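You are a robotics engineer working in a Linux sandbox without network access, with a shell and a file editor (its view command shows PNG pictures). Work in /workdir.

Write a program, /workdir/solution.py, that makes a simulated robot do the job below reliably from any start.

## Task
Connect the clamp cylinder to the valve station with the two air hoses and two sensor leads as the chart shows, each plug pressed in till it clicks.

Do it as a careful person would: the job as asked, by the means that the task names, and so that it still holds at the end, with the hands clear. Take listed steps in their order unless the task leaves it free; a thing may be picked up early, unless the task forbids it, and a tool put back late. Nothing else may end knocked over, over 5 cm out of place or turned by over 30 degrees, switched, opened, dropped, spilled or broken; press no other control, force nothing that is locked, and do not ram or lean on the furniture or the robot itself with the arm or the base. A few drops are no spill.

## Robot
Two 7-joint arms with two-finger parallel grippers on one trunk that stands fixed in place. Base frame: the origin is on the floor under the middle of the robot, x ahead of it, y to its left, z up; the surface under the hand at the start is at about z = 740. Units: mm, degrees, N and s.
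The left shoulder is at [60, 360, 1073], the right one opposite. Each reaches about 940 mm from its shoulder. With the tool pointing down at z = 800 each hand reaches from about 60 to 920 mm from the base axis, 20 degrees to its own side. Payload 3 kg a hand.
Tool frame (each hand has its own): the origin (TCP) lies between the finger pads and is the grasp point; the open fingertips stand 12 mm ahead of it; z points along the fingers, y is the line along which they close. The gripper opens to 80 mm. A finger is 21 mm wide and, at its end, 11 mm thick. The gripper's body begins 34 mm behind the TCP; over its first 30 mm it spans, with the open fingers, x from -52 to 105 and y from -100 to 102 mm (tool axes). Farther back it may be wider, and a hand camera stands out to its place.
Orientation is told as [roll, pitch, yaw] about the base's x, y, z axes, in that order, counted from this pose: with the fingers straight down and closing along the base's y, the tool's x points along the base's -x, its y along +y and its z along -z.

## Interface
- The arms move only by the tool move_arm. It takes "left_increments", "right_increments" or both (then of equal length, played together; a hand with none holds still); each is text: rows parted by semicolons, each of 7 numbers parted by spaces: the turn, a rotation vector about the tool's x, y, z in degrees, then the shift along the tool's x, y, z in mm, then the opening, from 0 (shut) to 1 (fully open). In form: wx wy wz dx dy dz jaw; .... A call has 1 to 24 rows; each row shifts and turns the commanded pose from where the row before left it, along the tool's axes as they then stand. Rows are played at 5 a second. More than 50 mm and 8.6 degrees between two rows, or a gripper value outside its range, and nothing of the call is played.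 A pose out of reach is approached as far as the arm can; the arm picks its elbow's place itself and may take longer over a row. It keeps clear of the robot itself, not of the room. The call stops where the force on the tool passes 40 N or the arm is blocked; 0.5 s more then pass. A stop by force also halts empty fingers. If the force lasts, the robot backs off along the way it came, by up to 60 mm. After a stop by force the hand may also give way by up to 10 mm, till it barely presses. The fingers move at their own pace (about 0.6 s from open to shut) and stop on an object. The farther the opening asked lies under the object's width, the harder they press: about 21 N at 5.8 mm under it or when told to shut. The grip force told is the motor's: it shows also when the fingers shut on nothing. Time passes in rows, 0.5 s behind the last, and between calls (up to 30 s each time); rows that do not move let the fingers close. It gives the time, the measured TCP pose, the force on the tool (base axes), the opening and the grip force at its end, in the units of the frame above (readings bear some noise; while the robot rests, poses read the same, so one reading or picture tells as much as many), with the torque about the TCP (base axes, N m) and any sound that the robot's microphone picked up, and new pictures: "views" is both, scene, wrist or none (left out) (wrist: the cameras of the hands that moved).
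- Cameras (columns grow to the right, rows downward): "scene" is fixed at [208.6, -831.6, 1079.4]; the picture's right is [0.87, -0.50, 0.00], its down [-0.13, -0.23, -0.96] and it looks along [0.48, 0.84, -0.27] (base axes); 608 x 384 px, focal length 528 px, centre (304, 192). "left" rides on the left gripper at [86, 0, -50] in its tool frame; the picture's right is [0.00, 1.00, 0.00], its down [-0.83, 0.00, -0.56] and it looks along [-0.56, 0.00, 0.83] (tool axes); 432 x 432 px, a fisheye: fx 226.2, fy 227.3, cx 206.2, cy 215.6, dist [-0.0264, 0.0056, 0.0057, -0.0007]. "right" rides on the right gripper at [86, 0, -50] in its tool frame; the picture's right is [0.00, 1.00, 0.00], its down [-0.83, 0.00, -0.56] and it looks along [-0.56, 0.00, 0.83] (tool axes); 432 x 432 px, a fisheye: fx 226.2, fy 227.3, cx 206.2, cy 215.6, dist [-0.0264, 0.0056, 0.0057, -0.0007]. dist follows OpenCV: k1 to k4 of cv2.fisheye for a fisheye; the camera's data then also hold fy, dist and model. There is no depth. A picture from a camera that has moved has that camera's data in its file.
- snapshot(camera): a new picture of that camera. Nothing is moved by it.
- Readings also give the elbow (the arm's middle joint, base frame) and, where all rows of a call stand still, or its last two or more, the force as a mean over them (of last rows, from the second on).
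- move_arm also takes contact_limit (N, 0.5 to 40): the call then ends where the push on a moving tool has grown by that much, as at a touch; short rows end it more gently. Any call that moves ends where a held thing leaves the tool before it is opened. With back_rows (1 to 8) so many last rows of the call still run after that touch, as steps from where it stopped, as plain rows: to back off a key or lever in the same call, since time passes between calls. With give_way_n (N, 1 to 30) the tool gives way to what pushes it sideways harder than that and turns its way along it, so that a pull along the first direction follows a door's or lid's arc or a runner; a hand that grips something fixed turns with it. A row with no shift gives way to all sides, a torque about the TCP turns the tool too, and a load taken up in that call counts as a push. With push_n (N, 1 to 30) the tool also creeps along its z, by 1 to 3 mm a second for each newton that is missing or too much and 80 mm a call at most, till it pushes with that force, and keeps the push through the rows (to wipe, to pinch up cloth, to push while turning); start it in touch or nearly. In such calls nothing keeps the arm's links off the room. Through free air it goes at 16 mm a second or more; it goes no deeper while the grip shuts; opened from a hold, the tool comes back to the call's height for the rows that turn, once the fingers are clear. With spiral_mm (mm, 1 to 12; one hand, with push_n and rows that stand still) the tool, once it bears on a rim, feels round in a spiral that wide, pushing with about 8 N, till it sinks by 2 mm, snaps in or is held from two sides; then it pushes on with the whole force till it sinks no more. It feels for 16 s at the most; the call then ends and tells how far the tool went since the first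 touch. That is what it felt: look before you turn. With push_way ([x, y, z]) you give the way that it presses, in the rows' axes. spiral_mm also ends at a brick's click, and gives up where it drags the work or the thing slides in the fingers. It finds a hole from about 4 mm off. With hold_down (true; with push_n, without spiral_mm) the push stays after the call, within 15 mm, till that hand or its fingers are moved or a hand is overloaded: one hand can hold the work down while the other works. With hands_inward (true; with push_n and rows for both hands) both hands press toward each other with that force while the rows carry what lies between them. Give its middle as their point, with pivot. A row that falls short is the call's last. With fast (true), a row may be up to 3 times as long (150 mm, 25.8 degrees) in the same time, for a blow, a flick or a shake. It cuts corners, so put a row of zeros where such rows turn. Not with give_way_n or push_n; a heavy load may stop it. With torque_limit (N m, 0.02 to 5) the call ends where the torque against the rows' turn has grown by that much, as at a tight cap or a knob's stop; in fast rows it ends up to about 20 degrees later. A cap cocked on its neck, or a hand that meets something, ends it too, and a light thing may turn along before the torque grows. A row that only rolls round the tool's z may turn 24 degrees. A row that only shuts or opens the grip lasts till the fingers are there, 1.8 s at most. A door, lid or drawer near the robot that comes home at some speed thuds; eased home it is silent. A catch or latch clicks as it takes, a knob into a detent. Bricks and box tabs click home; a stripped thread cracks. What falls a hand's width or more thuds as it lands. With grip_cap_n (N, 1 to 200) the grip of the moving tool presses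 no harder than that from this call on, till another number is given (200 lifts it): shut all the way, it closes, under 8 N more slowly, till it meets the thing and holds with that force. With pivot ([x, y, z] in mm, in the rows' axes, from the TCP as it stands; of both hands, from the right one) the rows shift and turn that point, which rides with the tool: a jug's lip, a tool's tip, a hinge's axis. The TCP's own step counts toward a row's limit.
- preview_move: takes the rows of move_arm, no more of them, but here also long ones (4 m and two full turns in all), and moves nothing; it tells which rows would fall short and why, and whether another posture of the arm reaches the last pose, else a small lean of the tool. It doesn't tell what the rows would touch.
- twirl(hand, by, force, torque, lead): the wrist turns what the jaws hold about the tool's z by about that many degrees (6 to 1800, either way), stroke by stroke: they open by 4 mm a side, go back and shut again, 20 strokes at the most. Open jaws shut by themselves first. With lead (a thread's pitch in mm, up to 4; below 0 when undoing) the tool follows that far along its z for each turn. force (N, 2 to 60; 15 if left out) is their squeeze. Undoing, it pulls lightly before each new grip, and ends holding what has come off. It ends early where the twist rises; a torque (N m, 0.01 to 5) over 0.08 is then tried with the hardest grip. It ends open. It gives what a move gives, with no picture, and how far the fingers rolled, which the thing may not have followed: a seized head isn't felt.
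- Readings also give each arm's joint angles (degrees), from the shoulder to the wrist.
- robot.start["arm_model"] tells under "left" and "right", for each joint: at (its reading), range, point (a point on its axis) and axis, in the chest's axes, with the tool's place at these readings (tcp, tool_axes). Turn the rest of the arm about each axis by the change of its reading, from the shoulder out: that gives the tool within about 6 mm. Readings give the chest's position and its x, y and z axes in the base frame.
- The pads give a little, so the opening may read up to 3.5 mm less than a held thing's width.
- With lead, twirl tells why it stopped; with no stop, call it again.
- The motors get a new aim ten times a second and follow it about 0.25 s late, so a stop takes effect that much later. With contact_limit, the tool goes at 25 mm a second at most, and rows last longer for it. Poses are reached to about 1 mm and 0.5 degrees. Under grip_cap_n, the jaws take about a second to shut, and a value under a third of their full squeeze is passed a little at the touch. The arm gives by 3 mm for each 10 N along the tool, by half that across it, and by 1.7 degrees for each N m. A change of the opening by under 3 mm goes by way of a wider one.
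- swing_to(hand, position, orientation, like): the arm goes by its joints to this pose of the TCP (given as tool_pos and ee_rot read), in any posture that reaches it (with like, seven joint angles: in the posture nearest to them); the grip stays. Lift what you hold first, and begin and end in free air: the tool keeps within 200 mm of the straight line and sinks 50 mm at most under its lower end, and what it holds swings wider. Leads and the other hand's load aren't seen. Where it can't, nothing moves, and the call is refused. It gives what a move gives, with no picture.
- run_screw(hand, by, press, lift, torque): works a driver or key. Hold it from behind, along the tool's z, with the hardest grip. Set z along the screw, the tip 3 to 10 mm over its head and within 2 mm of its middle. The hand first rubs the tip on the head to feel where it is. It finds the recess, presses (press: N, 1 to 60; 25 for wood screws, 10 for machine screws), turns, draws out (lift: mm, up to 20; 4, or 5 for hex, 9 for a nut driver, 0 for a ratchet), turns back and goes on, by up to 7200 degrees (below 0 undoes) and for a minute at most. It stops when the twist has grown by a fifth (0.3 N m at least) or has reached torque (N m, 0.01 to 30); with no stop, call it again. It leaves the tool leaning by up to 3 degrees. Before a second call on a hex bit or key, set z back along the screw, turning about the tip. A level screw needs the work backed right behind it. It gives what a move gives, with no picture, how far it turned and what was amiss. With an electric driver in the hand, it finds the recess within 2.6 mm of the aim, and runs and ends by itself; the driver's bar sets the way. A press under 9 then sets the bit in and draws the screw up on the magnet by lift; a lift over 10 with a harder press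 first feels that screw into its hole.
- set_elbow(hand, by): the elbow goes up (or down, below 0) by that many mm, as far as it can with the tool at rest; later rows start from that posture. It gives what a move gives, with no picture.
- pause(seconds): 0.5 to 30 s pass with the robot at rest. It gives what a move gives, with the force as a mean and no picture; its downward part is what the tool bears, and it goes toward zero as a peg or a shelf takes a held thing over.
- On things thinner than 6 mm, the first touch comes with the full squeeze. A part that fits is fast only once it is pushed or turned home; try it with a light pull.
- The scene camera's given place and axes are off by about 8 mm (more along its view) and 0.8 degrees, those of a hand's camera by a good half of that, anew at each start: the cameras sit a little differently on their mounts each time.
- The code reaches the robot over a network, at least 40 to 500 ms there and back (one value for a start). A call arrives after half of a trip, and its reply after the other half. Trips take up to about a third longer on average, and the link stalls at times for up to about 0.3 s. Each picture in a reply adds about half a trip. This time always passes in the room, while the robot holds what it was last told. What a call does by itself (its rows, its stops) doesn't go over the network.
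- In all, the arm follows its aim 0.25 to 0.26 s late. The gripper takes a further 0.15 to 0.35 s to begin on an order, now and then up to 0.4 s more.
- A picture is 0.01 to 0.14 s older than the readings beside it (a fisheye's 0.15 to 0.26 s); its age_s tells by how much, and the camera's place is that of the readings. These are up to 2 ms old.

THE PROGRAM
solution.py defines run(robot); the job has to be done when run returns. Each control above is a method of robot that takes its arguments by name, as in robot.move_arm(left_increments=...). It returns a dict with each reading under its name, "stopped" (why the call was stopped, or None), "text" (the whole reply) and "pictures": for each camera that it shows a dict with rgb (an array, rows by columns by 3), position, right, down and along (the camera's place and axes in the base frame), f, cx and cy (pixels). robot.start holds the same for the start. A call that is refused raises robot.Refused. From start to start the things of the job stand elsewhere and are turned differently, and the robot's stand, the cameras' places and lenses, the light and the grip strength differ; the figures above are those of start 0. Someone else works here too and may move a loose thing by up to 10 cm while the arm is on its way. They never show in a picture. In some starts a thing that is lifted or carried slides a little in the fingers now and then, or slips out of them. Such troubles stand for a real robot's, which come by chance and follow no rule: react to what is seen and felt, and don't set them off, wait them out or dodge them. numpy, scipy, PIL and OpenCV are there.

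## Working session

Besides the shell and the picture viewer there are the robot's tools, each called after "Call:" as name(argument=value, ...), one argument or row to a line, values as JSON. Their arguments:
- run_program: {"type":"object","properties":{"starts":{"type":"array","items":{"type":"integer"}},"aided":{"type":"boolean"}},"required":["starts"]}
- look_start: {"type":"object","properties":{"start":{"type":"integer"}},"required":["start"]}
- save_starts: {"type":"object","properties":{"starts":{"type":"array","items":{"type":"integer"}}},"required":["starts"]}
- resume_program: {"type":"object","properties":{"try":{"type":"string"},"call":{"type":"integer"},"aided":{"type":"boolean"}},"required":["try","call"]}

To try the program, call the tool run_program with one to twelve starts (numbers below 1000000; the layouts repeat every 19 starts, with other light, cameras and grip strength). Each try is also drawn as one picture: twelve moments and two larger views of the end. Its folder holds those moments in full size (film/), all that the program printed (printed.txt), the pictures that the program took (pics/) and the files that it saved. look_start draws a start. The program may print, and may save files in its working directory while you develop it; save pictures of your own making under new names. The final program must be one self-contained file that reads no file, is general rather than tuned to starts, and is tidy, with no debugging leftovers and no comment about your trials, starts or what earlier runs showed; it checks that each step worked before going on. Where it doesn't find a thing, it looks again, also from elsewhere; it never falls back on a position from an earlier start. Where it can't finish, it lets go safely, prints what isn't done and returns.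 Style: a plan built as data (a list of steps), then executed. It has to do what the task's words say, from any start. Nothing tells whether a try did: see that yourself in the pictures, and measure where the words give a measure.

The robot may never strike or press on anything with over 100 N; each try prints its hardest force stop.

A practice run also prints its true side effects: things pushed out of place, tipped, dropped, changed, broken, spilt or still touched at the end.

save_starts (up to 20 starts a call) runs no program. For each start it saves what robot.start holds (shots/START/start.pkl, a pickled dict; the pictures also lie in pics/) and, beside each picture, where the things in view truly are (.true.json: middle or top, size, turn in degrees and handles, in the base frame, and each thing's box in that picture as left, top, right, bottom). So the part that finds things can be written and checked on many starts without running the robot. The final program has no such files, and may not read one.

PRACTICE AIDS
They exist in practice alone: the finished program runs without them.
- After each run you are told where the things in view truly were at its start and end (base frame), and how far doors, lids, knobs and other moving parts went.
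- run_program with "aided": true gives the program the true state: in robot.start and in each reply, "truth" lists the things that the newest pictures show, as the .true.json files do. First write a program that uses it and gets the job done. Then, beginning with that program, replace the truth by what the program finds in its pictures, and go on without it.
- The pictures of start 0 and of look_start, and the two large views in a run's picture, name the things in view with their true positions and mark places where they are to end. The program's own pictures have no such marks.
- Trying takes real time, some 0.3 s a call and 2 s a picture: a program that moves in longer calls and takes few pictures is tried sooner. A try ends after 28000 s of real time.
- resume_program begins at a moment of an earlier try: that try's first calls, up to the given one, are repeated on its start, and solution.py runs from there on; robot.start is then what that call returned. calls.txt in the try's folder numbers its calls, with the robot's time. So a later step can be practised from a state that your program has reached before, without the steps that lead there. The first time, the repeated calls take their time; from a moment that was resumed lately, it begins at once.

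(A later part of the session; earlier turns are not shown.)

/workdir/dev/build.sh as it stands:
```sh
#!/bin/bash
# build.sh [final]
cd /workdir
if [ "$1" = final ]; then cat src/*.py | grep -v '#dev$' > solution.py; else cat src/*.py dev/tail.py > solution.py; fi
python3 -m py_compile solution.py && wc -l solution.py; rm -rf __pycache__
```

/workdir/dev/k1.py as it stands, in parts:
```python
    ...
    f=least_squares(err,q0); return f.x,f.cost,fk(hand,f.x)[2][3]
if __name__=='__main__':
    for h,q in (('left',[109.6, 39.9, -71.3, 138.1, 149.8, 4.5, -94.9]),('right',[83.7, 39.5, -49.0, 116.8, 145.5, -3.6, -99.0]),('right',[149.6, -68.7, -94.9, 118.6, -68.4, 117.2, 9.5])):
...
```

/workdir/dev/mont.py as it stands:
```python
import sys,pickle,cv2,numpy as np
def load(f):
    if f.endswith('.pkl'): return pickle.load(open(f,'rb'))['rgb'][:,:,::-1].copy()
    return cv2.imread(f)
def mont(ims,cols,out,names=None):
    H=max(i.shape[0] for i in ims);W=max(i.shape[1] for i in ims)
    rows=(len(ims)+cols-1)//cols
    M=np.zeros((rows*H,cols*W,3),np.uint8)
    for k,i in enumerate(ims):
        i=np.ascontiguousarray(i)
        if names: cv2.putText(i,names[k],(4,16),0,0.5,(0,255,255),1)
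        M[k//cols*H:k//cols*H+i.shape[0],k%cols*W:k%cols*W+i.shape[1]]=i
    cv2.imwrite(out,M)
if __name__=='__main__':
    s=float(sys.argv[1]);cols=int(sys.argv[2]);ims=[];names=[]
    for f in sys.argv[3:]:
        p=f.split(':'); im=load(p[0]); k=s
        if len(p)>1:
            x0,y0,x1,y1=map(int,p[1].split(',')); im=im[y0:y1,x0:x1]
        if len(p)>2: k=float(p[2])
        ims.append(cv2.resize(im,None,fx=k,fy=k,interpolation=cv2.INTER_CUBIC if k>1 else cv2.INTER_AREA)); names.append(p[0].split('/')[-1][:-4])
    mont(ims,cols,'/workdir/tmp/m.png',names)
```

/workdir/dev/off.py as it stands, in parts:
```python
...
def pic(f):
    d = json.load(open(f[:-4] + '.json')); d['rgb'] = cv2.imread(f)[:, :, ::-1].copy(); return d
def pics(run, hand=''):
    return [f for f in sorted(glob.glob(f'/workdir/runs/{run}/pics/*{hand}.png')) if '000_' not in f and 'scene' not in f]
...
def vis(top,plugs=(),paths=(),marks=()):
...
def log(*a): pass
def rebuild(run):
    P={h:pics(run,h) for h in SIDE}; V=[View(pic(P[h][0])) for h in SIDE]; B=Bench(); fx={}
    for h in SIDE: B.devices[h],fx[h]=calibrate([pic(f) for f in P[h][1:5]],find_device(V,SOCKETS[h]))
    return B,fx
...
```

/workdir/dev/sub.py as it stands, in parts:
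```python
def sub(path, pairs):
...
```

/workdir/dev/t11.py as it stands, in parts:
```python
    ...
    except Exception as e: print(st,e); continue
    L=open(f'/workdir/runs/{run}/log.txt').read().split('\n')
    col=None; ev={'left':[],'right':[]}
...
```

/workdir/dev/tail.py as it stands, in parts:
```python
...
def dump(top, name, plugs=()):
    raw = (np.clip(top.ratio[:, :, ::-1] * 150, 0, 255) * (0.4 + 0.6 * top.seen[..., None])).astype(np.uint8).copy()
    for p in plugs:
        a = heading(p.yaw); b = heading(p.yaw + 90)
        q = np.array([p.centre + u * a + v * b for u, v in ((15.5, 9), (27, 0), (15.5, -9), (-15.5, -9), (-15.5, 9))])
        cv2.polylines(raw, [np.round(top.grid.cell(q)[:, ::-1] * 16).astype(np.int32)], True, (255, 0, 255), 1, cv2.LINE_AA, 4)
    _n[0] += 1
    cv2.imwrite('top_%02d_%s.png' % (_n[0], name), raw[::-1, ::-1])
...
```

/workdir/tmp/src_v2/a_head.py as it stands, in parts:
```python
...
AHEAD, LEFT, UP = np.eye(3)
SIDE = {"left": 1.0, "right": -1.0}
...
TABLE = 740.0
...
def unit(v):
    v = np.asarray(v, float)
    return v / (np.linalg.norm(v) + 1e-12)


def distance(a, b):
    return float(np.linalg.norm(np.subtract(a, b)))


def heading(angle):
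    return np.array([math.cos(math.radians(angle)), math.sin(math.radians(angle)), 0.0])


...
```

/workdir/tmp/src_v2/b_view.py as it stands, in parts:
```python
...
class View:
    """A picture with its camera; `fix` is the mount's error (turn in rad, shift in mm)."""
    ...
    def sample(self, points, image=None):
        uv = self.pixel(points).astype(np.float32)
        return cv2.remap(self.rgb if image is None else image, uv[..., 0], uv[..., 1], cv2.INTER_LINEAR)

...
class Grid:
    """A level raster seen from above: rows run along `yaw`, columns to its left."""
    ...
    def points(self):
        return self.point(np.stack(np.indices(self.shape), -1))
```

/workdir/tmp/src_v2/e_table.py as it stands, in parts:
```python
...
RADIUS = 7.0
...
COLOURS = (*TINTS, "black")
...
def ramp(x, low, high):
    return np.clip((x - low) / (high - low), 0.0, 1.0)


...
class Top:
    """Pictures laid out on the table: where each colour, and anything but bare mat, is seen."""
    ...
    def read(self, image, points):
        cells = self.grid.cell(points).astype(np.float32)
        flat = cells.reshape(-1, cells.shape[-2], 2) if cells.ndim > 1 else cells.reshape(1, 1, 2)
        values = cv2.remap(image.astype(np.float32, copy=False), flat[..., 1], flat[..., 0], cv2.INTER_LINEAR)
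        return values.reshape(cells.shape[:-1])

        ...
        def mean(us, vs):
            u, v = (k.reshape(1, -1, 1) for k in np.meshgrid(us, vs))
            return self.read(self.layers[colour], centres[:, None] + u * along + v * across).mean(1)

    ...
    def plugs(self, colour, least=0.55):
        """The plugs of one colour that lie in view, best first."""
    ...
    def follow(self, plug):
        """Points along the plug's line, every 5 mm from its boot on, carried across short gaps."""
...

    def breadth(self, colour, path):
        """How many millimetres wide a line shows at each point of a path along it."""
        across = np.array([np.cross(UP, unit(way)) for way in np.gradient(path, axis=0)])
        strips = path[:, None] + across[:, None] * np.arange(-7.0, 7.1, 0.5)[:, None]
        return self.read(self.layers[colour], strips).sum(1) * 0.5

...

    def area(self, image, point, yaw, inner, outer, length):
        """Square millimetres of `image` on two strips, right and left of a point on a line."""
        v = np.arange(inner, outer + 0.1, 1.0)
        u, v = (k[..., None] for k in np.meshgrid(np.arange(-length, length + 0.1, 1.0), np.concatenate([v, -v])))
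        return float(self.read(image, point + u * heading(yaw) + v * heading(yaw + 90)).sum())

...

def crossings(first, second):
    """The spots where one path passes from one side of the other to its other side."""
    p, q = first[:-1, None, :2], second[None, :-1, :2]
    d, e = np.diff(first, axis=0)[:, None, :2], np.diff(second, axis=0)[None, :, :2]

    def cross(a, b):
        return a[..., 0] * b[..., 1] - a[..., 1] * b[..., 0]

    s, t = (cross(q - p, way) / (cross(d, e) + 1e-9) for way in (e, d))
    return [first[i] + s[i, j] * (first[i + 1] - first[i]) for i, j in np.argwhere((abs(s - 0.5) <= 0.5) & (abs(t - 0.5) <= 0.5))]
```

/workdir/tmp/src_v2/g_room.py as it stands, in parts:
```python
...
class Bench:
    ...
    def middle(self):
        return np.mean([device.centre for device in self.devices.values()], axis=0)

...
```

Call:
run_program(
  starts=[7,26,45],
  aided=true,
)

```text
start 7: the program ran to its end; ended at 754 s after 262 calls; force stops 0; side effects: none; picture: runs/018_start7/film.png
truly, at the start (base frame, mm): air hose middle [679.0, 41.0, 744.0]; hose plug middle [626.0, 296.0, 747.0], turned 6.0 degrees; hose plug middle [770.0, -203.0, 753.0], turned -156.0 degrees; air hose middle [704.0, 38.0, 746.0]; hose plug middle [673.0, 347.0, 747.0], turned 6.0 degrees; hose plug middle [693.0, -272.0, 747.0], turned 172.0 degrees; sensor lead middle [567.0, 76.0, 743.0]; sensor plug middle [588.0, 336.0, 747.0], turned -16.0 degrees; sensor plug middle [546.0, -183.0, 747.0], turned -16.0 degrees; sensor lead middle [625.0, 38.0, 743.0]; sensor plug middle [617.0, 248.0, 747.0], turned 0.0 degrees; sensor plug middle [634.0, -172.0, 747.0], turned 0.0 degrees
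truly, at the end (base frame, mm): air hose middle [679.0, 41.0, 744.0]; hose plug middle [626.0, 296.0, 747.0], turned 6.0 degrees; hose plug middle [770.0, -203.0, 753.0], turned -156.0 degrees; air hose middle [704.0, 38.0, 746.0]; hose plug middle [673.0, 347.0, 747.0], turned 6.0 degrees; hose plug middle [693.0, -272.0, 747.0], turned 172.0 degrees; sensor lead middle [567.0, 76.0, 743.0]; sensor plug middle [588.0, 336.0, 747.0], turned -16.0 degrees; sensor plug middle [546.0, -183.0, 747.0], turned -16.0 degrees; sensor lead middle [625.0, 38.0, 743.0]; sensor plug middle [617.0, 248.0, 747.0], turned 0.0 degrees; sensor plug middle [634.0, -172.0, 747.0], turned 0.0 degrees

start 26: the program ran to its end; ended at 721 s after 266 calls; force stops 0; side effects: none; picture: runs/018_start26/film.png
truly, at the start (base frame, mm): air hose middle [679.0, 41.0, 744.0]; hose plug middle [626.0, 296.0, 747.0], turned 6.0 degrees; hose plug middle [770.0, -203.0, 753.0], turned -156.0 degrees; air hose middle [704.0, 38.0, 746.0]; hose plug middle [673.0, 347.0, 747.0], turned 6.0 degrees; hose plug middle [693.0, -272.0, 747.0], turned 172.0 degrees; sensor lead middle [567.0, 76.0, 743.0]; sensor plug middle [588.0, 336.0, 747.0], turned -16.0 degrees; sensor plug middle [546.0, -183.0, 747.0], turned -16.0 degrees; sensor lead middle [625.0, 38.0, 743.0]; sensor plug middle [617.0, 248.0, 747.0], turned 0.0 degrees; sensor plug middle [634.0, -172.0, 747.0], turned 0.0 degrees
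truly, at the end (base frame, mm): air hose middle [679.0, 41.0, 744.0]; hose plug middle [626.0, 296.0, 747.0], turned 6.0 degrees; hose plug middle [770.0, -203.0, 753.0], turned -156.0 degrees; air hose middle [704.0, 38.0, 746.0]; hose plug middle [673.0, 347.0, 747.0], turned 6.0 degrees; hose plug middle [693.0, -272.0, 747.0], turned 172.0 degrees; sensor lead middle [567.0, 76.0, 743.0]; sensor plug middle [588.0, 336.0, 747.0], turned -16.0 degrees; sensor plug middle [546.0, -183.0, 747.0], turned -16.0 degrees; sensor lead middle [625.0, 38.0, 743.0]; sensor plug middle [617.0, 248.0, 747.0], turned 0.0 degrees; sensor plug middle [634.0, -172.0, 747.0], turned 0.0 degrees

start 45: the program ran to its end; ended at 715 s after 260 calls; force stops 0; side effects: none; picture: runs/018_start45/film.png
truly, at the start (base frame, mm): air hose middle [679.0, 41.0, 744.0]; hose plug middle [626.0, 296.0, 747.0], turned 6.0 degrees; hose plug middle [770.0, -203.0, 753.0], turned -156.0 degrees; air hose middle [704.0, 38.0, 746.0]; hose plug middle [673.0, 347.0, 747.0], turned 6.0 degrees; hose plug middle [693.0, -272.0, 747.0], turned 172.0 degrees; sensor lead middle [567.0, 76.0, 743.0]; sensor plug middle [588.0, 336.0, 747.0], turned -16.0 degrees; sensor plug middle [546.0, -183.0, 747.0], turned -16.0 degrees; sensor lead middle [625.0, 38.0, 743.0]; sensor plug middle [617.0, 248.0, 747.0], turned 0.0 degrees; sensor plug middle [634.0, -172.0, 747.0], turned 0.0 degrees
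truly, at the end (base frame, mm): air hose middle [679.0, 41.0, 744.0]; hose plug middle [626.0, 296.0, 747.0], turned 6.0 degrees; hose plug middle [770.0, -203.0, 753.0], turned -156.0 degrees; air hose middle [704.0, 38.0, 746.0]; hose plug middle [673.0, 347.0, 747.0], turned 6.0 degrees; hose plug middle [693.0, -272.0, 747.0], turned 172.0 degrees; sensor lead middle [567.0, 76.0, 743.0]; sensor plug middle [588.0, 336.0, 747.0], turned -16.0 degrees; sensor plug middle [546.0, -183.0, 747.0], turned -16.0 degrees; sensor lead middle [625.0, 38.0, 743.0]; sensor plug middle [617.0, 248.0, 747.0], turned 0.0 degrees; sensor plug middle [634.0, -172.0, 747.0], turned 0.0 degrees
```

```bash
cd /workdir; cat runs/018_start*/log.txt | grep -c miss; grep -h -E "FAIL|SHORT" runs/018_start*/log.txt | cut -c1-260; echo; cat runs/018_start*/log.txt | grep -E '^(left|right)' | awk -F'|' '{split($1,a," "); split($2,b," "); split($3,c," "); split($5,e," "); print a[1],a[4],a[6],b[1],c[1],e[1],e[2]}' | sort -k2 -n | sed 's/sw//g; s/left/L/; s/right/R/' | tr '\n' ';'
```

```text
77
SHORT right Pose(at=array([ 695.5, -305. ,  865.6]), yaw=-0.0, lean=44.6, roll=0.4) Pose(at=array([ 730., -305.,  839.]), yaw=-0.0, lean=45.0, roll=0.0) [163.7, -37.7, -148.6, 126.2, 37.7, -32.7, -39.9]
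SHORT right Pose(at=array([ 623.4, -316.9,  924.5]), yaw=0.09999999999999432, lean=22.1, roll=0.5) Pose(at=array([ 695.5, -355. ,  920. ]), yaw=-0.0, lean=10.0, roll=0.4) [162.9, -28.9, -148.6, 103.7, 147.0, -32.7, -146.8]
right 765 -305 697 129 sw0 -1,29,-137 | sw0 -1,30,-136 | sw39 -57,49,-97 t5.0 | sw16 38,-31,-37 | FAIL the right hand fell short of its goalsw19 38,-33,-40
SWING FAILED left 0 Pose(at=array([655. ,  24.2, 920.2]), yaw=0.30000000000001137, lean=10.1, roll=-0.2)

R 595 -1 -6 -38 -46 144,30,-100;R 595 -2 -5 -39 -47 144,30,-99;R 595 -2 -6 -40 -48 143,30,-99;R 595 -5 -20 -27 -39 145,26,-107;R 597 -2 -5 -40 -44 142,34,-105;R 597 -3 -9 -40 -48 141,35,-101;R 598 -1 -5 -40 -50 143,27,-92;R 598 -1 -6 -38 -49 143,26,-93;R 598 -1 -6 -39 -50 143,27,-92;R 598 -4 -8 -39 -45 145,25,-97;R 604 -1 -4 -38 -51 142,22,-85;R 604 -1 -9 -39 -52 140,24,-83;L 610 -1 -1 -37 -51 139,20,-81;L 610 -1 -11 -38 -52 140,20,-80;L 610 0 -1 -38 -53 139,21,-78;L 610 0 0 37 55 -138,47,101;L 610 1 -4 -38 -50 141,19,-83;L 610 4 -2 -39 -53 140,21,-79;R 615 -1 -5 -40 -54 137,19,-74;L 623 2 -5 -38 -55 133,17,-68;R 629 1 -6 -41 -55 131,16,-63;R 645 -1 -6 -40 -50 138,30,-91;R 645 -2 -18 -43 -48 137,28,-92;R 645 -3 -16 -44 -49 138,29,-92;R 647 -2 -12 -42 -50 137,25,-86;R 647 -2 -15 -44 -51 137,26,-85;R 647 -2 -17 -42 -51 137,25,-86;R 647 -3 -14 -43 -50 137,25,-86;R 647 3 -6 -41 -55 122,12,-52;R 647 3 -7 -41 -49 137,25,-87;R 653 2 -2 -38 -51 135,21,-80;L 659 -1 -1 -39 -51 133,18,-75;L 659 -1 -9 -38 -54 132,20,-72;L 659 -3 -7 -40 -49 134,17,-77;L 659 0 -1 -39 -52 132,19,-73;L 659 2 -6 -39 -51 133,19,-75;L 659 3 -6 -40 -52 132,19,-74;L 660 -1 -5 -37 -56 115,11,-41;L 660 1 -5 -40 -52 116,8,-45;R 669 1 -5 -38 -54 110,9,-36;L 671 -2 -6 -40 -50 128,14,-67;L 671 0 -1 -37 -52 126,15,-64;L 671 4 -5 -39 -53 127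,16,-65;R 677 -1 -9 -43 -54 124,15,-59;R 677 4 -4 -39 -53 124,14,-60;R 677 6 -5 -41 -52 124,13,-60;R 696 -1 -5 -40 -48 131,30,-90;R 696 -5 -12 -43 -45 130,28,-92;R 697 -2 -12 -42 -47 129,21,-82;R 697 -4 -12 -42 -47 130,21,-82;R 697 0 0 39 FAIL the;L 705 0 -1 -37 -51 104,8,-37;L 708 -4 -9 -41 -48 125,15,-71;L 709 0 -2 -36 -59 85,11,-5;L 709 0 -2 -38 -59 85,11,-6;L 709 2 -1 -38 -59 86,11,-6;L 709 2 -7 -41 -59 86,11,-6;L 709 3 -2 -39 -59 86,12,-6;L 709 6 0 -40 -58 86,10,-6;L 734 2 -3 -39 -53 107,13,-42;L 734 2 -5 -38 -54 108,13,-43;L 737 3 -7 -43 -67 79,17,8;R 740 3 -4 -39 -54 102,12,-36;R 745 0 0 -37 -46 116,24,-74;R 747 -5 -11 -43 -45 113,19,-69;R 747 7 -8 -44 -45 113,20,-68;R 752 10 -3 -45 -46 108,17,-60;L 757 0 0 0 -6 75,-11,-56;L 757 2 -3 -38 -49 106,17,-54;L 757 2 -7 -41 -49 107,17,-54;L 757 4 -4 -40 -47 105,16,-54;L 768 -1 -5 -38 -70 68,21,22;L 778 0 0 32 25 -100,39,105;L 781 2 -6 -40 -53 92,15,-30;L 781 9 -3 -42 -51 90,14,-30;R 787 2 -17 -48 -58 90,18,-24;L 807 1 -5 -40 -67 61,21,25;L 820 0 -2 -39 -66 66,20,16;
```

```bash
cd /workdir; ls runs/015_start50/pics | head -8; ls runs/015_start50/pics | wc -l; ls runs/015_start50/film; python3 - <<'E'
import json,glob
for run,xy in (('015_start50',(765,225)),('015_start54',(715,-105))):
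  out=[]
  for f in sorted(glob.glob(f'/workdir/runs/{run}/pics/*.true.json')):
    T=json.load(open(f)); T=T['things'] if isinstance(T,dict) else T
    for t in T:
        if 'plug' in t['name'] and abs(t['centre'][0]-xy[0])<4 and abs(t['centre'][1]-xy[1])<4: out.append((f.split('/')[-1][:3],t['centre'][2],t.get('tilt')))
  print(run,out)
E
```

```text
000_left.json
000_left.png
000_right.json
000_right.png
000_scene.json
000_scene.png
003_left.json
003_left.png
188
00_0s.png
01_26s.png
02_71s.png
03_95s.png
04_124s.png
05_178s.png
06_228s.png
07_316s.png
08_392s.png
09_494s.png
10_689s.png
11_743s.png
015_start50 []
015_start54 []
```

```bash
cd /workdir; python3 - <<'E'
import json,glob
f=sorted(glob.glob('/workdir/runs/015_start50/pics/*_left.json'))[-1]; d=json.load(open(f)); print(f,d.keys())
E
cat > dev/v1.py <<'E'
from off import *
run=sys.argv[1]; B,fx=rebuild(run); ims=[]
for h in SIDE:
    f=pics(run,h)[-1]; v=View(pic(f),fx[h]); d=B.devices[h]
    up,ac=(k[...,None] for k in np.mgrid[45:-15:-0.2,100:-100:-0.2])
    ims.append(v.sample(d.centre+up*UP+ac*heading(d.yaw+90))[:,:,::-1].copy())
    for z in (0,10,20,30): cv2.line(ims[-1],(0,int((45-z)*5)),(30,int((45-z)*5)),(255,255,255),1)
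cv2.imwrite('/workdir/tmp/v1.png',np.vstack(ims))
E
cd dev; python3 v1.py 015_start50
```

```text
/workdir/runs/015_start50/pics/438_left.json dict_keys(['position', 'right', 'down', 'along', 'f', 'cx', 'cy', 'fy', 'dist', 'model', 'age_s'])
```

View /workdir/tmp/v1.png

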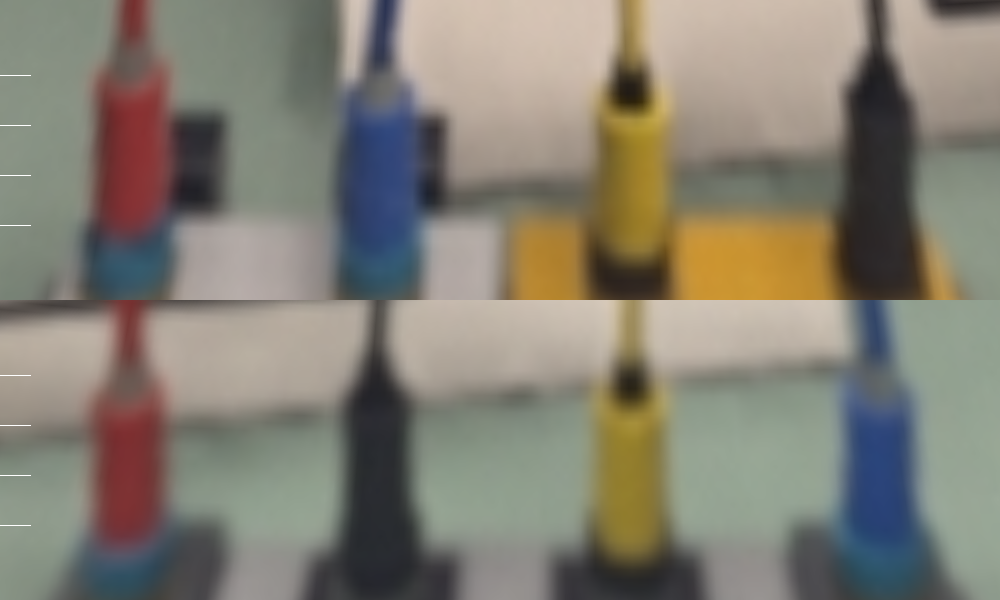

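```bash
cd /workdir; cat > dev/x4.py <<'E'


def run(robot):
    print(robot.start['text'][:900])
    print({k: v for k, v in robot.start.items() if k in ('heard', 'stopped')})
    for cam in ('scene',):
        r = robot.snapshot(camera=cam)
        T = r.get('truth') or []; T = T['things'] if isinstance(T, dict) else T
        print(r.get('heard'), [(t['centre'], t.get('tilt')) for t in T if 'plug' in t['name']])
E
dev/build.sh; cat dev/x4.py >> solution.py
```

```text
1371 solution.py
```

Call:
resume_program(
  try="015_start50",
  call=159,
  aided=true,
)

```text
start 50: the program ran to its end; ended at 294 s after 1 calls; force stops 1, the hardest at 40 N; side effects: cl red line is still touched; picture: runs/019_start50/film.png
truly, at the start (base frame, mm): air hose middle [686.0, -15.0, 743.0]; hose plug middle [696.0, 247.0, 747.0], turned -8.0 degrees; hose plug middle [671.0, -276.0, 747.0], turned -13.0 degrees; air hose middle [701.0, 106.0, 748.0]; hose plug middle [755.0, 413.0, 747.0], turned 175.0 degrees; hose plug middle [656.0, -202.0, 748.0], turned -7.0 degrees; sensor lead middle [516.0, 67.0, 743.0]; sensor plug middle [537.0, 327.0, 747.0], turned -16.0 degrees; sensor plug middle [495.0, -193.0, 747.0], turned -16.0 degrees; sensor lead middle [546.0, -18.0, 743.0]; sensor plug middle [556.0, 192.0, 747.0], turned -6.0 degrees; sensor plug middle [536.0, -229.0, 747.0], turned -5.0 degrees
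truly, at the end (base frame, mm): air hose middle [836.0, 79.0, 879.0]; hose plug middle [766.0, 223.0, 802.0], turned -22.0 degrees; hose plug middle [765.0, -55.0, 801.0], turned -153.0 degrees; air hose middle [637.0, 453.0, 745.0]; hose plug middle [425.0, 672.0, 716.0], turned 114.0 degrees; hose plug middle [820.0, 205.0, 747.0], turned -164.0 degrees; sensor lead middle [516.0, 67.0, 743.0]; sensor plug middle [537.0, 327.0, 747.0], turned -16.0 degrees; sensor plug middle [495.0, -193.0, 747.0], turned -16.0 degrees; sensor lead middle [546.0, -18.0, 743.0]; sensor plug middle [556.0, 192.0, 747.0], turned -6.0 degrees; sensor plug middle [536.0, -229.0, 747.0], turned -5.0 degrees; connection chart middle [951.0, -5.0, 873.0], turned -83.0 degrees
time_s: 293.6
left_tool_pos: [688.7, 206.3, 790.1]
left_ee_rot: [1.1, -1.9, -56.4]
left_force: [-0.7, 2.8, 1.6]
left_moment: [-0.14, -0.21, 0.22]
left_width: 14.1
left_grip_force: 0.0
left_joint angles: [7.7, 40.0, 6.0, 105.6, -6.2, 32.6, -38.9]
left_elbow: [323.9, 318.0, 1259.0]
right_tool_pos: [566.0, -158.0, 1026.9]
right_ee_rot: [0.2, 5.7, 0.3]
right_force: [-0.2, 0.6, 0.7]
right_moment: [0.03, -0.02, -0.02]
right_width: 79.4
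right_grip_force: 0.1
right_joint angles: [22.3, 4.9, -1.2, 118.1, 2.6, 62.3, 19.5]
right_elbow: [162.0, -320.7, 1380.9]
left joints allow a turn about the tool's z of: [200.0, -190.0]
chest position: [-0.0, -0.1, 1073.0]
chest axes: [[1.0, -0.0001, 0.0], [0.0001, 1.0, 0.0001], [0.0, -0.0001, 1.0]]
stops so far: 1, the hardest at 40 N
stopped in row 11 (left hand): the force on the tool passed its limit at 40 N (the readings are from after the stop); the command
{'stopped': 'stopped in row 11 (left hand): the force on the tool passed its limit at 40 N (the readings are from after the stop); the commanded pose is now the measured one'}
None [([766.0, 223.0, 802.0], 8), ([765.0, -55.0, 801.0], 2), ([425.0, 672.0, 716.0], 67), ([820.0, 205.0, 747.0], 90), ([537.0, 327.0, 747.0], 90), ([495.0, -193.0, 747.0], 90), ([556.0, 192.0, 747.0], 90), ([536.0, -229.0, 747.0], 90)]
```

```bash
cd /workdir/dev; python3 - <<'E'
from sub import sub
sub('e_table.py',[(("    def breadth(self, colour, path):","    def area(self, image"),'''    def trace(self, plugs):
        """The whole path of a line; a stretch that neither end can be followed through is bridged straight."""
        paths = sorted(map(self.follow, plugs), key=len, reverse=True)
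        if len(paths) == 2 and distance(paths[0][-1], paths[1][0]) > 60 and distance(paths[0][-1], paths[1][-1]) < 200:
            return np.concatenate([paths[0], paths[1][::-1]])
        return paths[0]

    def cover(self, plugs, other):
        """For how many millimetres the line of these plugs is hidden under the line of an `other` colour."""
        corners = self.trace(plugs)
        path = np.concatenate([np.linspace(a, b, math.ceil(distance(a, b)), endpoint=False)
                               for a, b in zip(corners, corners[1:])] + [corners[-1:]])
        around = path[:, None] + Grid((0, 0, 0), (4, 4), 1.0).points().reshape(-1, 3)
        own = self.read(self.layers[plugs[0].colour], around).mean(1)
        return int(((own < 0.35 * np.median(own)) & (self.read(self.layers[other], path) > 0.6)).sum())

''')])
E
grep -n "def area" -B3 ../src/e_table.py | head; cat sub.py; cat > c1.py <<'E'
from off import *
from multiprocessing import Pool
def first_top(run):
    B,fx=rebuild(run); V=[]
    for h in SIDE:
        for f in pics(run,h)[5:]:
            v=View(pic(f),fx[h])
            if v.tcp[2]>1000 and abs(v.tool[0,2]+0.1)<0.05: V.append(v); break
    near, far = 290.0, B.row + 110
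    return Top(V, Grid(((near + far) / 2, B.middle[1] + 60, TABLE + RADIUS), ((far - near) / 2, 560), 1.0), B)
def one(run):
    try: top=first_top(run)
    except Exception as e: return (99,run,repr(e)[:50],None)
    P={c:top.plugs(c)[:2] for c in COLOURS}
    out=[f'{b[:3]}/{a[:3]}:{top.cover(P[a],b)}' for a,b in itertools.permutations(COLOURS,2) if P[a] and top.cover(P[a],b)]
    old=[l.split()[1][:3]+'/'+l.split()[2][:3] for l in open(f'/workdir/runs/{run}/log.txt') if l.startswith('crossing') and float(l.split()[-2])>float(l.split()[-1])]
    return int(run.split('start')[1])%19,run,(' '.join(out),'old',old,[len(P[c]) for c in COLOURS if len(P[c])!=2]),vis(top,paths=[top.trace(P[c]) for c in COLOURS if P[c]][:0])
if __name__=='__main__':
    runs=[r for r in sorted(os.listdir('/workdir/runs')) if r[:3] in ('009','014','015')]
    R=sorted(Pool(6).map(one,runs),key=lambda r:r[:2])
    for r in R: print(*r[:3])
    pickle.dump(R,open('/workdir/tmp/c1.pkl','wb'))
E
python3 c1.py
```

```text
210-        own = self.read(self.layers[plugs[0].colour], around).mean(1)
211-        return int(((own < 0.35 * np.median(own)) & (self.read(self.layers[other], path) > 0.6)).sum())
212-
213:    def area(self, image, point, yaw, inner, outer, length):
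def sub(path, pairs):
    path='/workdir/src/'+path; s=open(path).read()
    for a,b in pairs:
        if isinstance(a,tuple):
            i=s.index(a[0]); j=s.index(a[1],i) if a[1] else len(s); s=s[:i]+b+s[j:]
        else:
            assert a in s,a; s=s.replace(a,b,1)
    open(path,'w').write(s)
0 014_start38 ('bla/yel:5', 'old', ['bla/yel'], [])
1 009_start20 ('blu/red:8 bla/yel:3', 'old', ['blu/red'], [])
1 014_start39 ('blu/red:12', 'old', ['blu/red'], [])
2 009_start21 ('blu/red:6 red/yel:11 bla/yel:3 blu/bla:21', 'old', ['red/yel', 'blu/red', 'blu/bla'], [])
2 014_start40 ('blu/red:5 red/yel:14 bla/yel:4 blu/bla:16', 'old', ['red/yel', 'blu/red', 'blu/bla'], [])
3 009_start22 ('red/blu:8', 'old', ['red/blu', 'bla/yel'], [])
3 014_start41 ('red/blu:9 bla/yel:1', 'old', ['red/blu', 'bla/yel'], [])
4 009_start23 ('bla/yel:1', 'old', [], [])
4 014_start42 ('bla/yel:2 blu/bla:28', 'old', [], [])
5 009_start24 ('blu/red:7', 'old', ['blu/red'], [])
5 014_start43 ('blu/red:9 bla/yel:2', 'old', ['blu/red'], [])
6 009_start25 ('red/blu:5 red/yel:5 bla/yel:2 yel/bla:16', 'old', ['red/blu', 'red/yel', 'yel/bla'], [])
6 015_start44 ('red/blu:3 red/yel:12 yel/bla:13', 'old', ['red/blu', 'red/yel', 'yel/bla'], [])
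7 009_start26 ('blu/red:10 bla/yel:2', 'old', ['blu/red'], [])
7 015_start45 ('blu/red:4 bla/yel:1', 'old', ['blu/red'], [])
8 009_start27 ('', 'old', ['red/blu'], [])
8 015_start46 ('red/blu:4 bla/yel:2', 'old', ['red/blu'], [])
9 009_start28 ('', 'old', [], [])
9 015_start47 ('', 'old', [], [])
10 009_start29 ('blu/red:5 blu/yel:6 bla/yel:1', 'old', ['blu/red', 'blu/yel'], [])
10 015_start48 ('blu/red:5 blu/yel:5 bla/yel:1', 'old', ['blu/red', 'blu/yel'], [])
11 009_start30 ('blu/yel:10 bla/yel:2 yel/bla:8', 'old', ['blu/yel', 'yel/bla'], [])
11 015_start49 ('blu/yel:9 bla/yel:2 yel/bla:10', 'old', ['blu/yel', 'yel/bla'], [])
12 015_start50 ('blu/red:17', 'old', [], [])
13 014_start32 ('red/yel:15 blu/bla:9', 'old', ['red/yel', 'blu/bla'], [])
13 015_start51 ('red/yel:16 blu/bla:13', 'old', ['red/yel', 'blu/bla'], [])
14 014_start33 ('blu/yel:8 bla/yel:2', 'old', ['blu/yel'], [])
14 015_start52 ('blu/yel:9 bla/yel:1', 'old', ['blu/yel'], [])
15 014_start34 ('red/blu:3 red/yel:1 bla/yel:1', 'old', ['red/blu', 'red/yel'], [])
15 015_start53 ('red/blu:5 red/yel:13', 'old', ['red/blu', 'red/yel'], [])
16 014_start35 ('red/yel:7 bla/yel:2', 'old', ['red/yel'], [])
16 015_start54 ('red/yel:6 bla/yel:2', 'old', ['red/yel'], [])
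17 014_start36 ('blu/red:7 bla/yel:2', 'old', ['red/yel', 'blu/red'], [])
17 015_start55 ('blu/red:6 red/yel:7 bla/yel:3', 'old', ['red/yel', 'blu/red'], [])
18 014_start37 ('red/blu:3 bla/yel:1', 'old', ['red/blu'], [])
99 009_start31 TypeError('cannot unpack non-iterable NoneType obj
```

```bash
cd /workdir/dev; python3 - <<'E'
from sub import sub
sub('e_table.py',[(("    def cover(self, plugs, other):","    def area(self, image"),'''    def cover(self, plugs, other):
        """For how many millimetres the line of these plugs is hidden under the line of an `other` colour."""
        corners, hidden = self.trace(plugs)[2:-4], 0.0
        if len(corners) > 10:
            path = np.concatenate([np.linspace(a, b, math.ceil(distance(a, b)), False) for a, b in zip(corners, corners[1:])])
            across = np.array([np.cross(UP, unit(way)) for way in np.gradient(path, axis=0)])
            strips = path[:, None] + across[:, None] * np.arange(-6.0, 6.1, 0.5)[:, None]
            own, others = (self.read(self.layers[colour], strips).mean(1) for colour in (plugs[0].colour, other))
            hidden = (ramp(own / (np.median(own) + 0.01), 0.6, 0.3) * ramp(others, 0.1, 0.3)).sum()
        return float(hidden)

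''')])
E
sed -i 's/{top.cover(P\[a\],b)}/{top.cover(P[a],b):.1f}/; s/if P\[a\] and top.cover(P\[a\],b)\]/if P[a] and top.cover(P[a],b)>0.1]/' c1.py; python3 c1.py | cut -c1-150; python3 - <<'E'
import pickle,cv2,numpy as np
R=pickle.load(open('/workdir/tmp/c1.pkl','rb'))
ims=[r[3][60:440,100:1000] for r in R if r[1] in ('009_start23','014_start42','009_start22')]
cv2.imwrite('/workdir/tmp/c1.png',np.vstack(ims))
E
```

```text
0 014_start38 ('yel/red:1.6 bla/yel:10.7', 'old', ['bla/yel'], [])
1 009_start20 ('blu/red:28.2 bla/yel:6.6', 'old', ['blu/red'], [])
1 014_start39 ('blu/red:27.2 bla/red:0.5 bla/yel:4.8', 'old', ['blu/red'], [])
2 009_start21 ('blu/red:13.3 bla/red:1.2 red/yel:14.7 bla/yel:8.0 blu/bla:23.8', 'old', ['red/yel', 'blu/red', 'blu/bla'], [])
2 014_start40 ('blu/red:11.5 red/yel:18.1 bla/yel:9.6 blu/bla:21.0', 'old', ['red/yel', 'blu/red', 'blu/bla'], [])
3 009_start22 ('red/blu:30.8 bla/yel:9.2 yel/bla:0.6', 'old', ['red/blu', 'bla/yel'], [])
3 014_start41 ('red/blu:27.3 bla/blu:0.1 bla/yel:6.7 yel/bla:0.3', 'old', ['red/blu', 'bla/yel'], [])
4 009_start23 ('blu/yel:3.7 bla/yel:3.2', 'old', [], [])
4 014_start42 ('bla/blu:2.1 blu/yel:4.2 bla/yel:3.1 blu/bla:16.7', 'old', [], [])
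5 009_start24 ('blu/red:24.7 bla/yel:3.3', 'old', ['blu/red'], [])
5 014_start43 ('blu/red:25.1 bla/yel:5.7', 'old', ['blu/red'], [])
6 009_start25 ('red/blu:24.5 red/yel:12.5 bla/yel:5.4 yel/bla:18.7', 'old', ['red/blu', 'red/yel', 'yel/bla'], [])
6 015_start44 ('red/blu:22.0 red/yel:14.9 bla/yel:4.2 yel/bla:19.7', 'old', ['red/blu', 'red/yel', 'yel/bla'], [])
7 009_start26 ('blu/red:23.3 bla/yel:6.8', 'old', ['blu/red'], [])
7 015_start45 ('blu/red:13.3 bla/yel:5.0', 'old', ['blu/red'], [])
8 009_start27 ('red/blu:25.0 bla/yel:5.9', 'old', ['red/blu'], [])
8 015_start46 ('red/blu:21.5 bla/blu:0.5 bla/yel:6.1', 'old', ['red/blu'], [])
9 009_start28 ('bla/blu:0.2 bla/yel:4.7', 'old', [], [])
9 015_start47 ('bla/yel:3.7', 'old', [], [])
10 009_start29 ('blu/red:13.2 bla/red:2.4 blu/yel:18.2 bla/yel:4.9', 'old', ['blu/red', 'blu/yel'], [])
10 015_start48 ('blu/red:13.3 bla/red:1.3 blu/yel:14.8 bla/yel:5.4', 'old', ['blu/red', 'blu/yel'], [])
11 009_start30 ('blu/yel:32.4 bla/yel:5.7 yel/bla:12.4', 'old', ['blu/yel', 'yel/bla'], [])
11 015_start49 ('bla/blu:9.4 blu/yel:32.8 bla/yel:5.6 yel/bla:14.9', 'old', ['blu/yel', 'yel/bla'], [])
12 015_start50 ('blu/red:46.5 bla/yel:4.3', 'old', [], [])
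13 014_start32 ('red/yel:17.9 blu/bla:20.6', 'old', ['red/yel', 'blu/bla'], [])
13 015_start51 ('red/yel:19.5 bla/yel:3.8 blu/bla:19.1', 'old', ['red/yel', 'blu/bla'], [])
14 014_start33 ('blu/yel:27.9 bla/yel:5.6', 'old', ['blu/yel'], [])
14 015_start52 ('blu/yel:25.4 bla/yel:4.9', 'old', ['blu/yel'], [])
15 014_start34 ('red/blu:30.3 red/yel:15.7 bla/yel:2.7', 'old', ['red/blu', 'red/yel'], [])
15 015_start53 ('red/blu:17.7 red/yel:18.1 bla/yel:3.8', 'old', ['red/blu', 'red/yel'], [])
16 014_start35 ('red/yel:11.0 bla/yel:5.8', 'old', ['red/yel'], [])
16 015_start54 ('red/yel:10.5 bla/yel:7.4', 'old', ['red/yel'], [])
17 014_start36 ('blu/red:19.7 red/yel:14.8 bla/yel:5.9', 'old', ['red/yel', 'blu/red'], [])
17 015_start55 ('blu/red:20.8 bla/blu:1.0 red/yel:15.4 bla/yel:6.0', 'old', ['red/yel', 'blu/red'], [])
18 014_start37 ('red/blu:24.8 bla/yel:3.9', 'old', ['red/blu'], [])
99 009_start31 TypeError('cannot unpack non-iterable NoneType obj
```

View /workdir/tmp/c1.png

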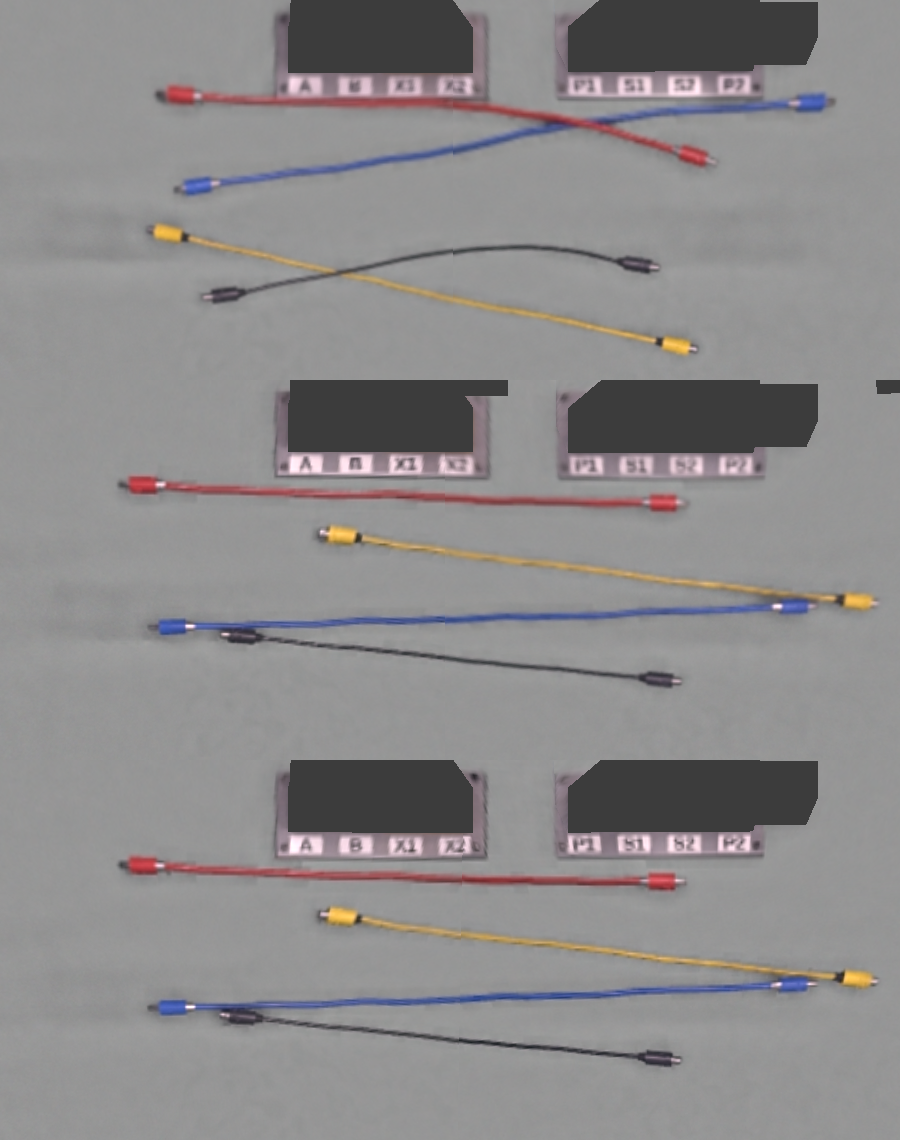

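```bash
cd /workdir/dev; python3 - <<'E'
from sub import sub
sub('e_table.py',[(("    def trace(self, plugs):","    def area(self, image"),'''    def trace(self, plugs):
        """The path of a line between its plugs; a stretch that neither end can be followed through is bridged."""
        paths = [self.follow(plug)[1:] for plug in plugs]
        for path, goal in zip(paths[:2 * (len(plugs) - 1)], plugs[::-1]):
            arrived = np.linalg.norm(path - goal.centre, axis=1) < 26
            if arrived.any():
                return path[:arrived.argmax()]
        if len(paths) == 2 and min(map(len, paths)) and distance(paths[0][-1], paths[1][-1]) < 200:
            return np.concatenate([paths[0], paths[1][::-1]])
        return max(paths, key=len, default=())

    def cover(self, colour, corners, other):
        """For how many millimetres a line along these corners is hidden under the line of an `other` colour."""
        if len(corners) < 10:
            return 0.0
        path = np.concatenate([np.linspace(a, b, math.ceil(distance(a, b)), False) for a, b in zip(corners, corners[1:])])
        across = np.array([np.cross(UP, unit(way)) for way in np.gradient(path, axis=0)])
        strips = path[:, None] + across[:, None] * np.arange(-6.0, 6.1, 0.5)[:, None]
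        own, others = (self.read(self.layers[name], strips).mean(1) for name in (colour, other))
        return float((ramp(own / (np.median(own) + 0.01), 0.6, 0.3) * ramp(others, 0.1, 0.3)).sum())

'''),
(("\n\ndef crossings(first",None),"")])
E
tail -5 ../src/e_table.py; sed -i 's/top.cover(P\[a\],b)/top.cover(a,top.trace(P[a]),b)/g' c1.py; python3 c1.py | cut -c1-150
```

```text
    kept = []
    for plug in sorted(plugs, key=lambda p: -p.score):
        if all(distance(plug.centre, other.centre) > 22 for other in kept):
            kept.append(plug)
    return kept
0 014_start38 ('yel/red:1.6 bla/yel:5.7', 'old', ['bla/yel'], [])
1 009_start20 ('blu/red:28.2', 'old', ['blu/red'], [])
1 014_start39 ('blu/red:27.3 bla/red:0.5', 'old', ['blu/red'], [])
2 009_start21 ('blu/red:13.3 bla/red:1.2 red/yel:16.2 blu/bla:23.8', 'old', ['red/yel', 'blu/red', 'blu/bla'], [])
2 014_start40 ('blu/red:11.5 red/yel:18.1 blu/bla:21.0', 'old', ['red/yel', 'blu/red', 'blu/bla'], [])
3 009_start22 ('red/blu:30.8 bla/yel:3.6 yel/bla:0.6', 'old', ['red/blu', 'bla/yel'], [])
3 014_start41 ('red/blu:27.3 bla/yel:0.8 yel/bla:0.3', 'old', ['red/blu', 'bla/yel'], [])
4 009_start23 ('blu/yel:3.7', 'old', [], [])
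4 014_start42 ('blu/yel:4.2', 'old', [], [])
5 009_start24 ('blu/red:24.8', 'old', ['blu/red'], [])
5 014_start43 ('blu/red:25.2', 'old', ['blu/red'], [])
6 009_start25 ('red/blu:24.5 red/yel:12.5 yel/bla:18.8', 'old', ['red/blu', 'red/yel', 'yel/bla'], [])
6 015_start44 ('red/blu:22.0 red/yel:14.9 yel/bla:19.4', 'old', ['red/blu', 'red/yel', 'yel/bla'], [])
7 009_start26 ('blu/red:23.3', 'old', ['blu/red'], [])
7 015_start45 ('blu/red:13.3', 'old', ['blu/red'], [])
8 009_start27 ('red/blu:25.0', 'old', ['red/blu'], [])
8 015_start46 ('red/blu:21.6 bla/blu:0.5', 'old', ['red/blu'], [])
9 009_start28 ('', 'old', [], [])
9 015_start47 ('', 'old', [], [])
10 009_start29 ('blu/red:13.2 bla/red:2.4 blu/yel:18.2', 'old', ['blu/red', 'blu/yel'], [])
10 015_start48 ('blu/red:13.3 bla/red:1.3 blu/yel:14.8', 'old', ['blu/red', 'blu/yel'], [])
11 009_start30 ('blu/yel:30.1 yel/bla:12.4', 'old', ['blu/yel', 'yel/bla'], [])
11 015_start49 ('bla/blu:9.4 blu/yel:32.9 yel/bla:14.9', 'old', ['blu/yel', 'yel/bla'], [])
12 015_start50 ('blu/red:46.6', 'old', [], [])
13 014_start32 ('red/yel:17.9 blu/bla:20.6', 'old', ['red/yel', 'blu/bla'], [])
13 015_start51 ('red/yel:19.5 blu/bla:19.0', 'old', ['red/yel', 'blu/bla'], [])
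14 014_start33 ('blu/yel:28.0', 'old', ['blu/yel'], [])
14 015_start52 ('blu/yel:25.4', 'old', ['blu/yel'], [])
15 014_start34 ('red/blu:30.5 red/yel:15.7', 'old', ['red/blu', 'red/yel'], [])
15 015_start53 ('red/blu:17.7 red/yel:18.1', 'old', ['red/blu', 'red/yel'], [])
16 014_start35 ('red/yel:11.0', 'old', ['red/yel'], [])
16 015_start54 ('red/yel:10.5', 'old', ['red/yel'], [])
17 014_start36 ('blu/red:19.7 red/yel:14.8', 'old', ['red/yel', 'blu/red'], [])
17 015_start55 ('blu/red:20.8 red/yel:15.5', 'old', ['red/yel', 'blu/red'], [])
18 014_start37 ('red/blu:24.8', 'old', ['red/blu'], [])
99 009_start31 TypeError('cannot unpack non-iterable NoneType obj
```

```bash
cd /workdir/dev; python3 - <<'E'
from sub import sub
sub('e_table.py',[(("    def trace(self, plugs):","    def area(self, image"),'''    def trace(self, plugs):
        """The path of a line between its plugs; a stretch that neither end can be followed through is bridged."""
        paths = [self.follow(plug) for plug in plugs]
        if len(plugs) == 2:
            for path, goal in zip(paths, plugs[::-1]):
                arrived = np.linalg.norm(path - goal.centre, axis=1) < 26
                if arrived.any():
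                    return path[:arrived.argmax()]
            if (gap := distance(paths[0][-1], paths[1][-1])) < 200:
                return np.concatenate([paths[0], np.linspace(paths[0][-1], paths[1][-1], int(gap / 5))[1:-1], paths[1][::-1]])
        return max(paths, key=len, default=())

    def hidden(self, colour, path, other):
        """For how many millimetres a line does not show where it meets an `other` path."""
        if min(len(path), len(other)) < 10:
            return 0.0
        path = np.concatenate([np.linspace(a, b, 5, endpoint=False) for a, b in zip(path[1:], path[2:])])
        across = np.array([np.cross(UP, unit(way)) for way in np.gradient(path, axis=0)])
        breadth = self.read(self.layers[colour], path[:, None] + across[:, None] * np.arange(-6.0, 6.1, 0.5)[:, None]).mean(1)
        meets = np.linalg.norm(path[:, None] - other, axis=-1).min(1) < 5
        return float(ramp(breadth[meets] / (np.median(breadth) + 0.01), 0.6, 0.3).sum())

''')])
E
sed -i 's/top.cover(a,top.trace(P\[a\]),b)/top.hidden(a,top.trace(P[a]),top.trace(P[b]))/g' c1.py; python3 c1.py | cut -c1-150
```

```text
0 014_start38 ('bla/yel:10.7', 'old', ['bla/yel'], [])
1 009_start20 ('blu/red:24.0', 'old', ['blu/red'], [])
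1 014_start39 ('blu/red:25.0', 'old', ['blu/red'], [])
2 009_start21 ('blu/red:11.9 red/yel:13.4 blu/bla:21.6', 'old', ['red/yel', 'blu/red', 'blu/bla'], [])
2 014_start40 ('blu/red:12.0 red/yel:15.2 blu/bla:18.7', 'old', ['red/yel', 'blu/red', 'blu/bla'], [])
3 009_start22 ('red/blu:25.0 bla/yel:14.0 yel/bla:5.6', 'old', ['red/blu', 'bla/yel'], [])
3 014_start41 ('red/blu:25.0 bla/yel:16.1 yel/bla:4.1', 'old', ['red/blu', 'bla/yel'], [])
4 009_start23 ('', 'old', [], [])
4 014_start42 ('', 'old', [], [])
5 009_start24 ('blu/red:23.3 red/blu:0.4', 'old', ['blu/red'], [])
5 014_start43 ('blu/red:24.0', 'old', ['blu/red'], [])
6 009_start25 ('red/blu:28.0 red/yel:14.3 yel/bla:18.1', 'old', ['red/blu', 'red/yel', 'yel/bla'], [])
6 015_start44 ('red/blu:24.0 red/yel:14.0 yel/bla:19.5', 'old', ['red/blu', 'red/yel', 'yel/bla'], [])
7 009_start26 ('blu/red:21.0', 'old', ['blu/red'], [])
7 015_start45 ('blu/red:18.0 red/blu:0.9', 'old', ['blu/red'], [])
8 009_start27 ('red/blu:28.0', 'old', ['red/blu'], [])
8 015_start46 ('red/blu:19.8', 'old', ['red/blu'], [])
9 009_start28 ('', 'old', [], [])
9 015_start47 ('', 'old', [], [])
10 009_start29 ('blu/red:12.0 blu/yel:15.0', 'old', ['blu/red', 'blu/yel'], [])
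10 015_start48 ('blu/red:13.0 blu/yel:15.0', 'old', ['blu/red', 'blu/yel'], [])
11 009_start30 ('yel/blu:0.7 blu/yel:25.2 yel/bla:12.4', 'old', ['blu/yel', 'yel/bla'], [])
11 015_start49 ('blu/yel:21.7 yel/bla:14.2', 'old', ['blu/yel', 'yel/bla'], [])
12 015_start50 ('blu/red:43.0', 'old', [], [])
13 014_start32 ('red/yel:16.3 blu/bla:17.0', 'old', ['red/yel', 'blu/bla'], [])
13 015_start51 ('red/yel:17.5 blu/bla:16.2', 'old', ['red/yel', 'blu/bla'], [])
14 014_start33 ('blu/yel:24.0', 'old', ['blu/yel'], [])
14 015_start52 ('blu/yel:24.0', 'old', ['blu/yel'], [])
15 014_start34 ('red/blu:24.8 red/yel:18.0', 'old', ['red/blu', 'red/yel'], [])
15 015_start53 ('red/blu:22.6 red/yel:18.8', 'old', ['red/blu', 'red/yel'], [])
16 014_start35 ('red/yel:9.4', 'old', ['red/yel'], [])
16 015_start54 ('red/yel:8.8', 'old', ['red/yel'], [])
17 014_start36 ('blu/red:19.0 red/yel:15.5', 'old', ['red/yel', 'blu/red'], [])
17 015_start55 ('blu/red:19.0 red/yel:16.1', 'old', ['red/yel', 'blu/red'], [])
18 014_start37 ('red/blu:23.0', 'old', ['red/blu'], [])
99 009_start31 TypeError('cannot unpack non-iterable NoneType obj
```

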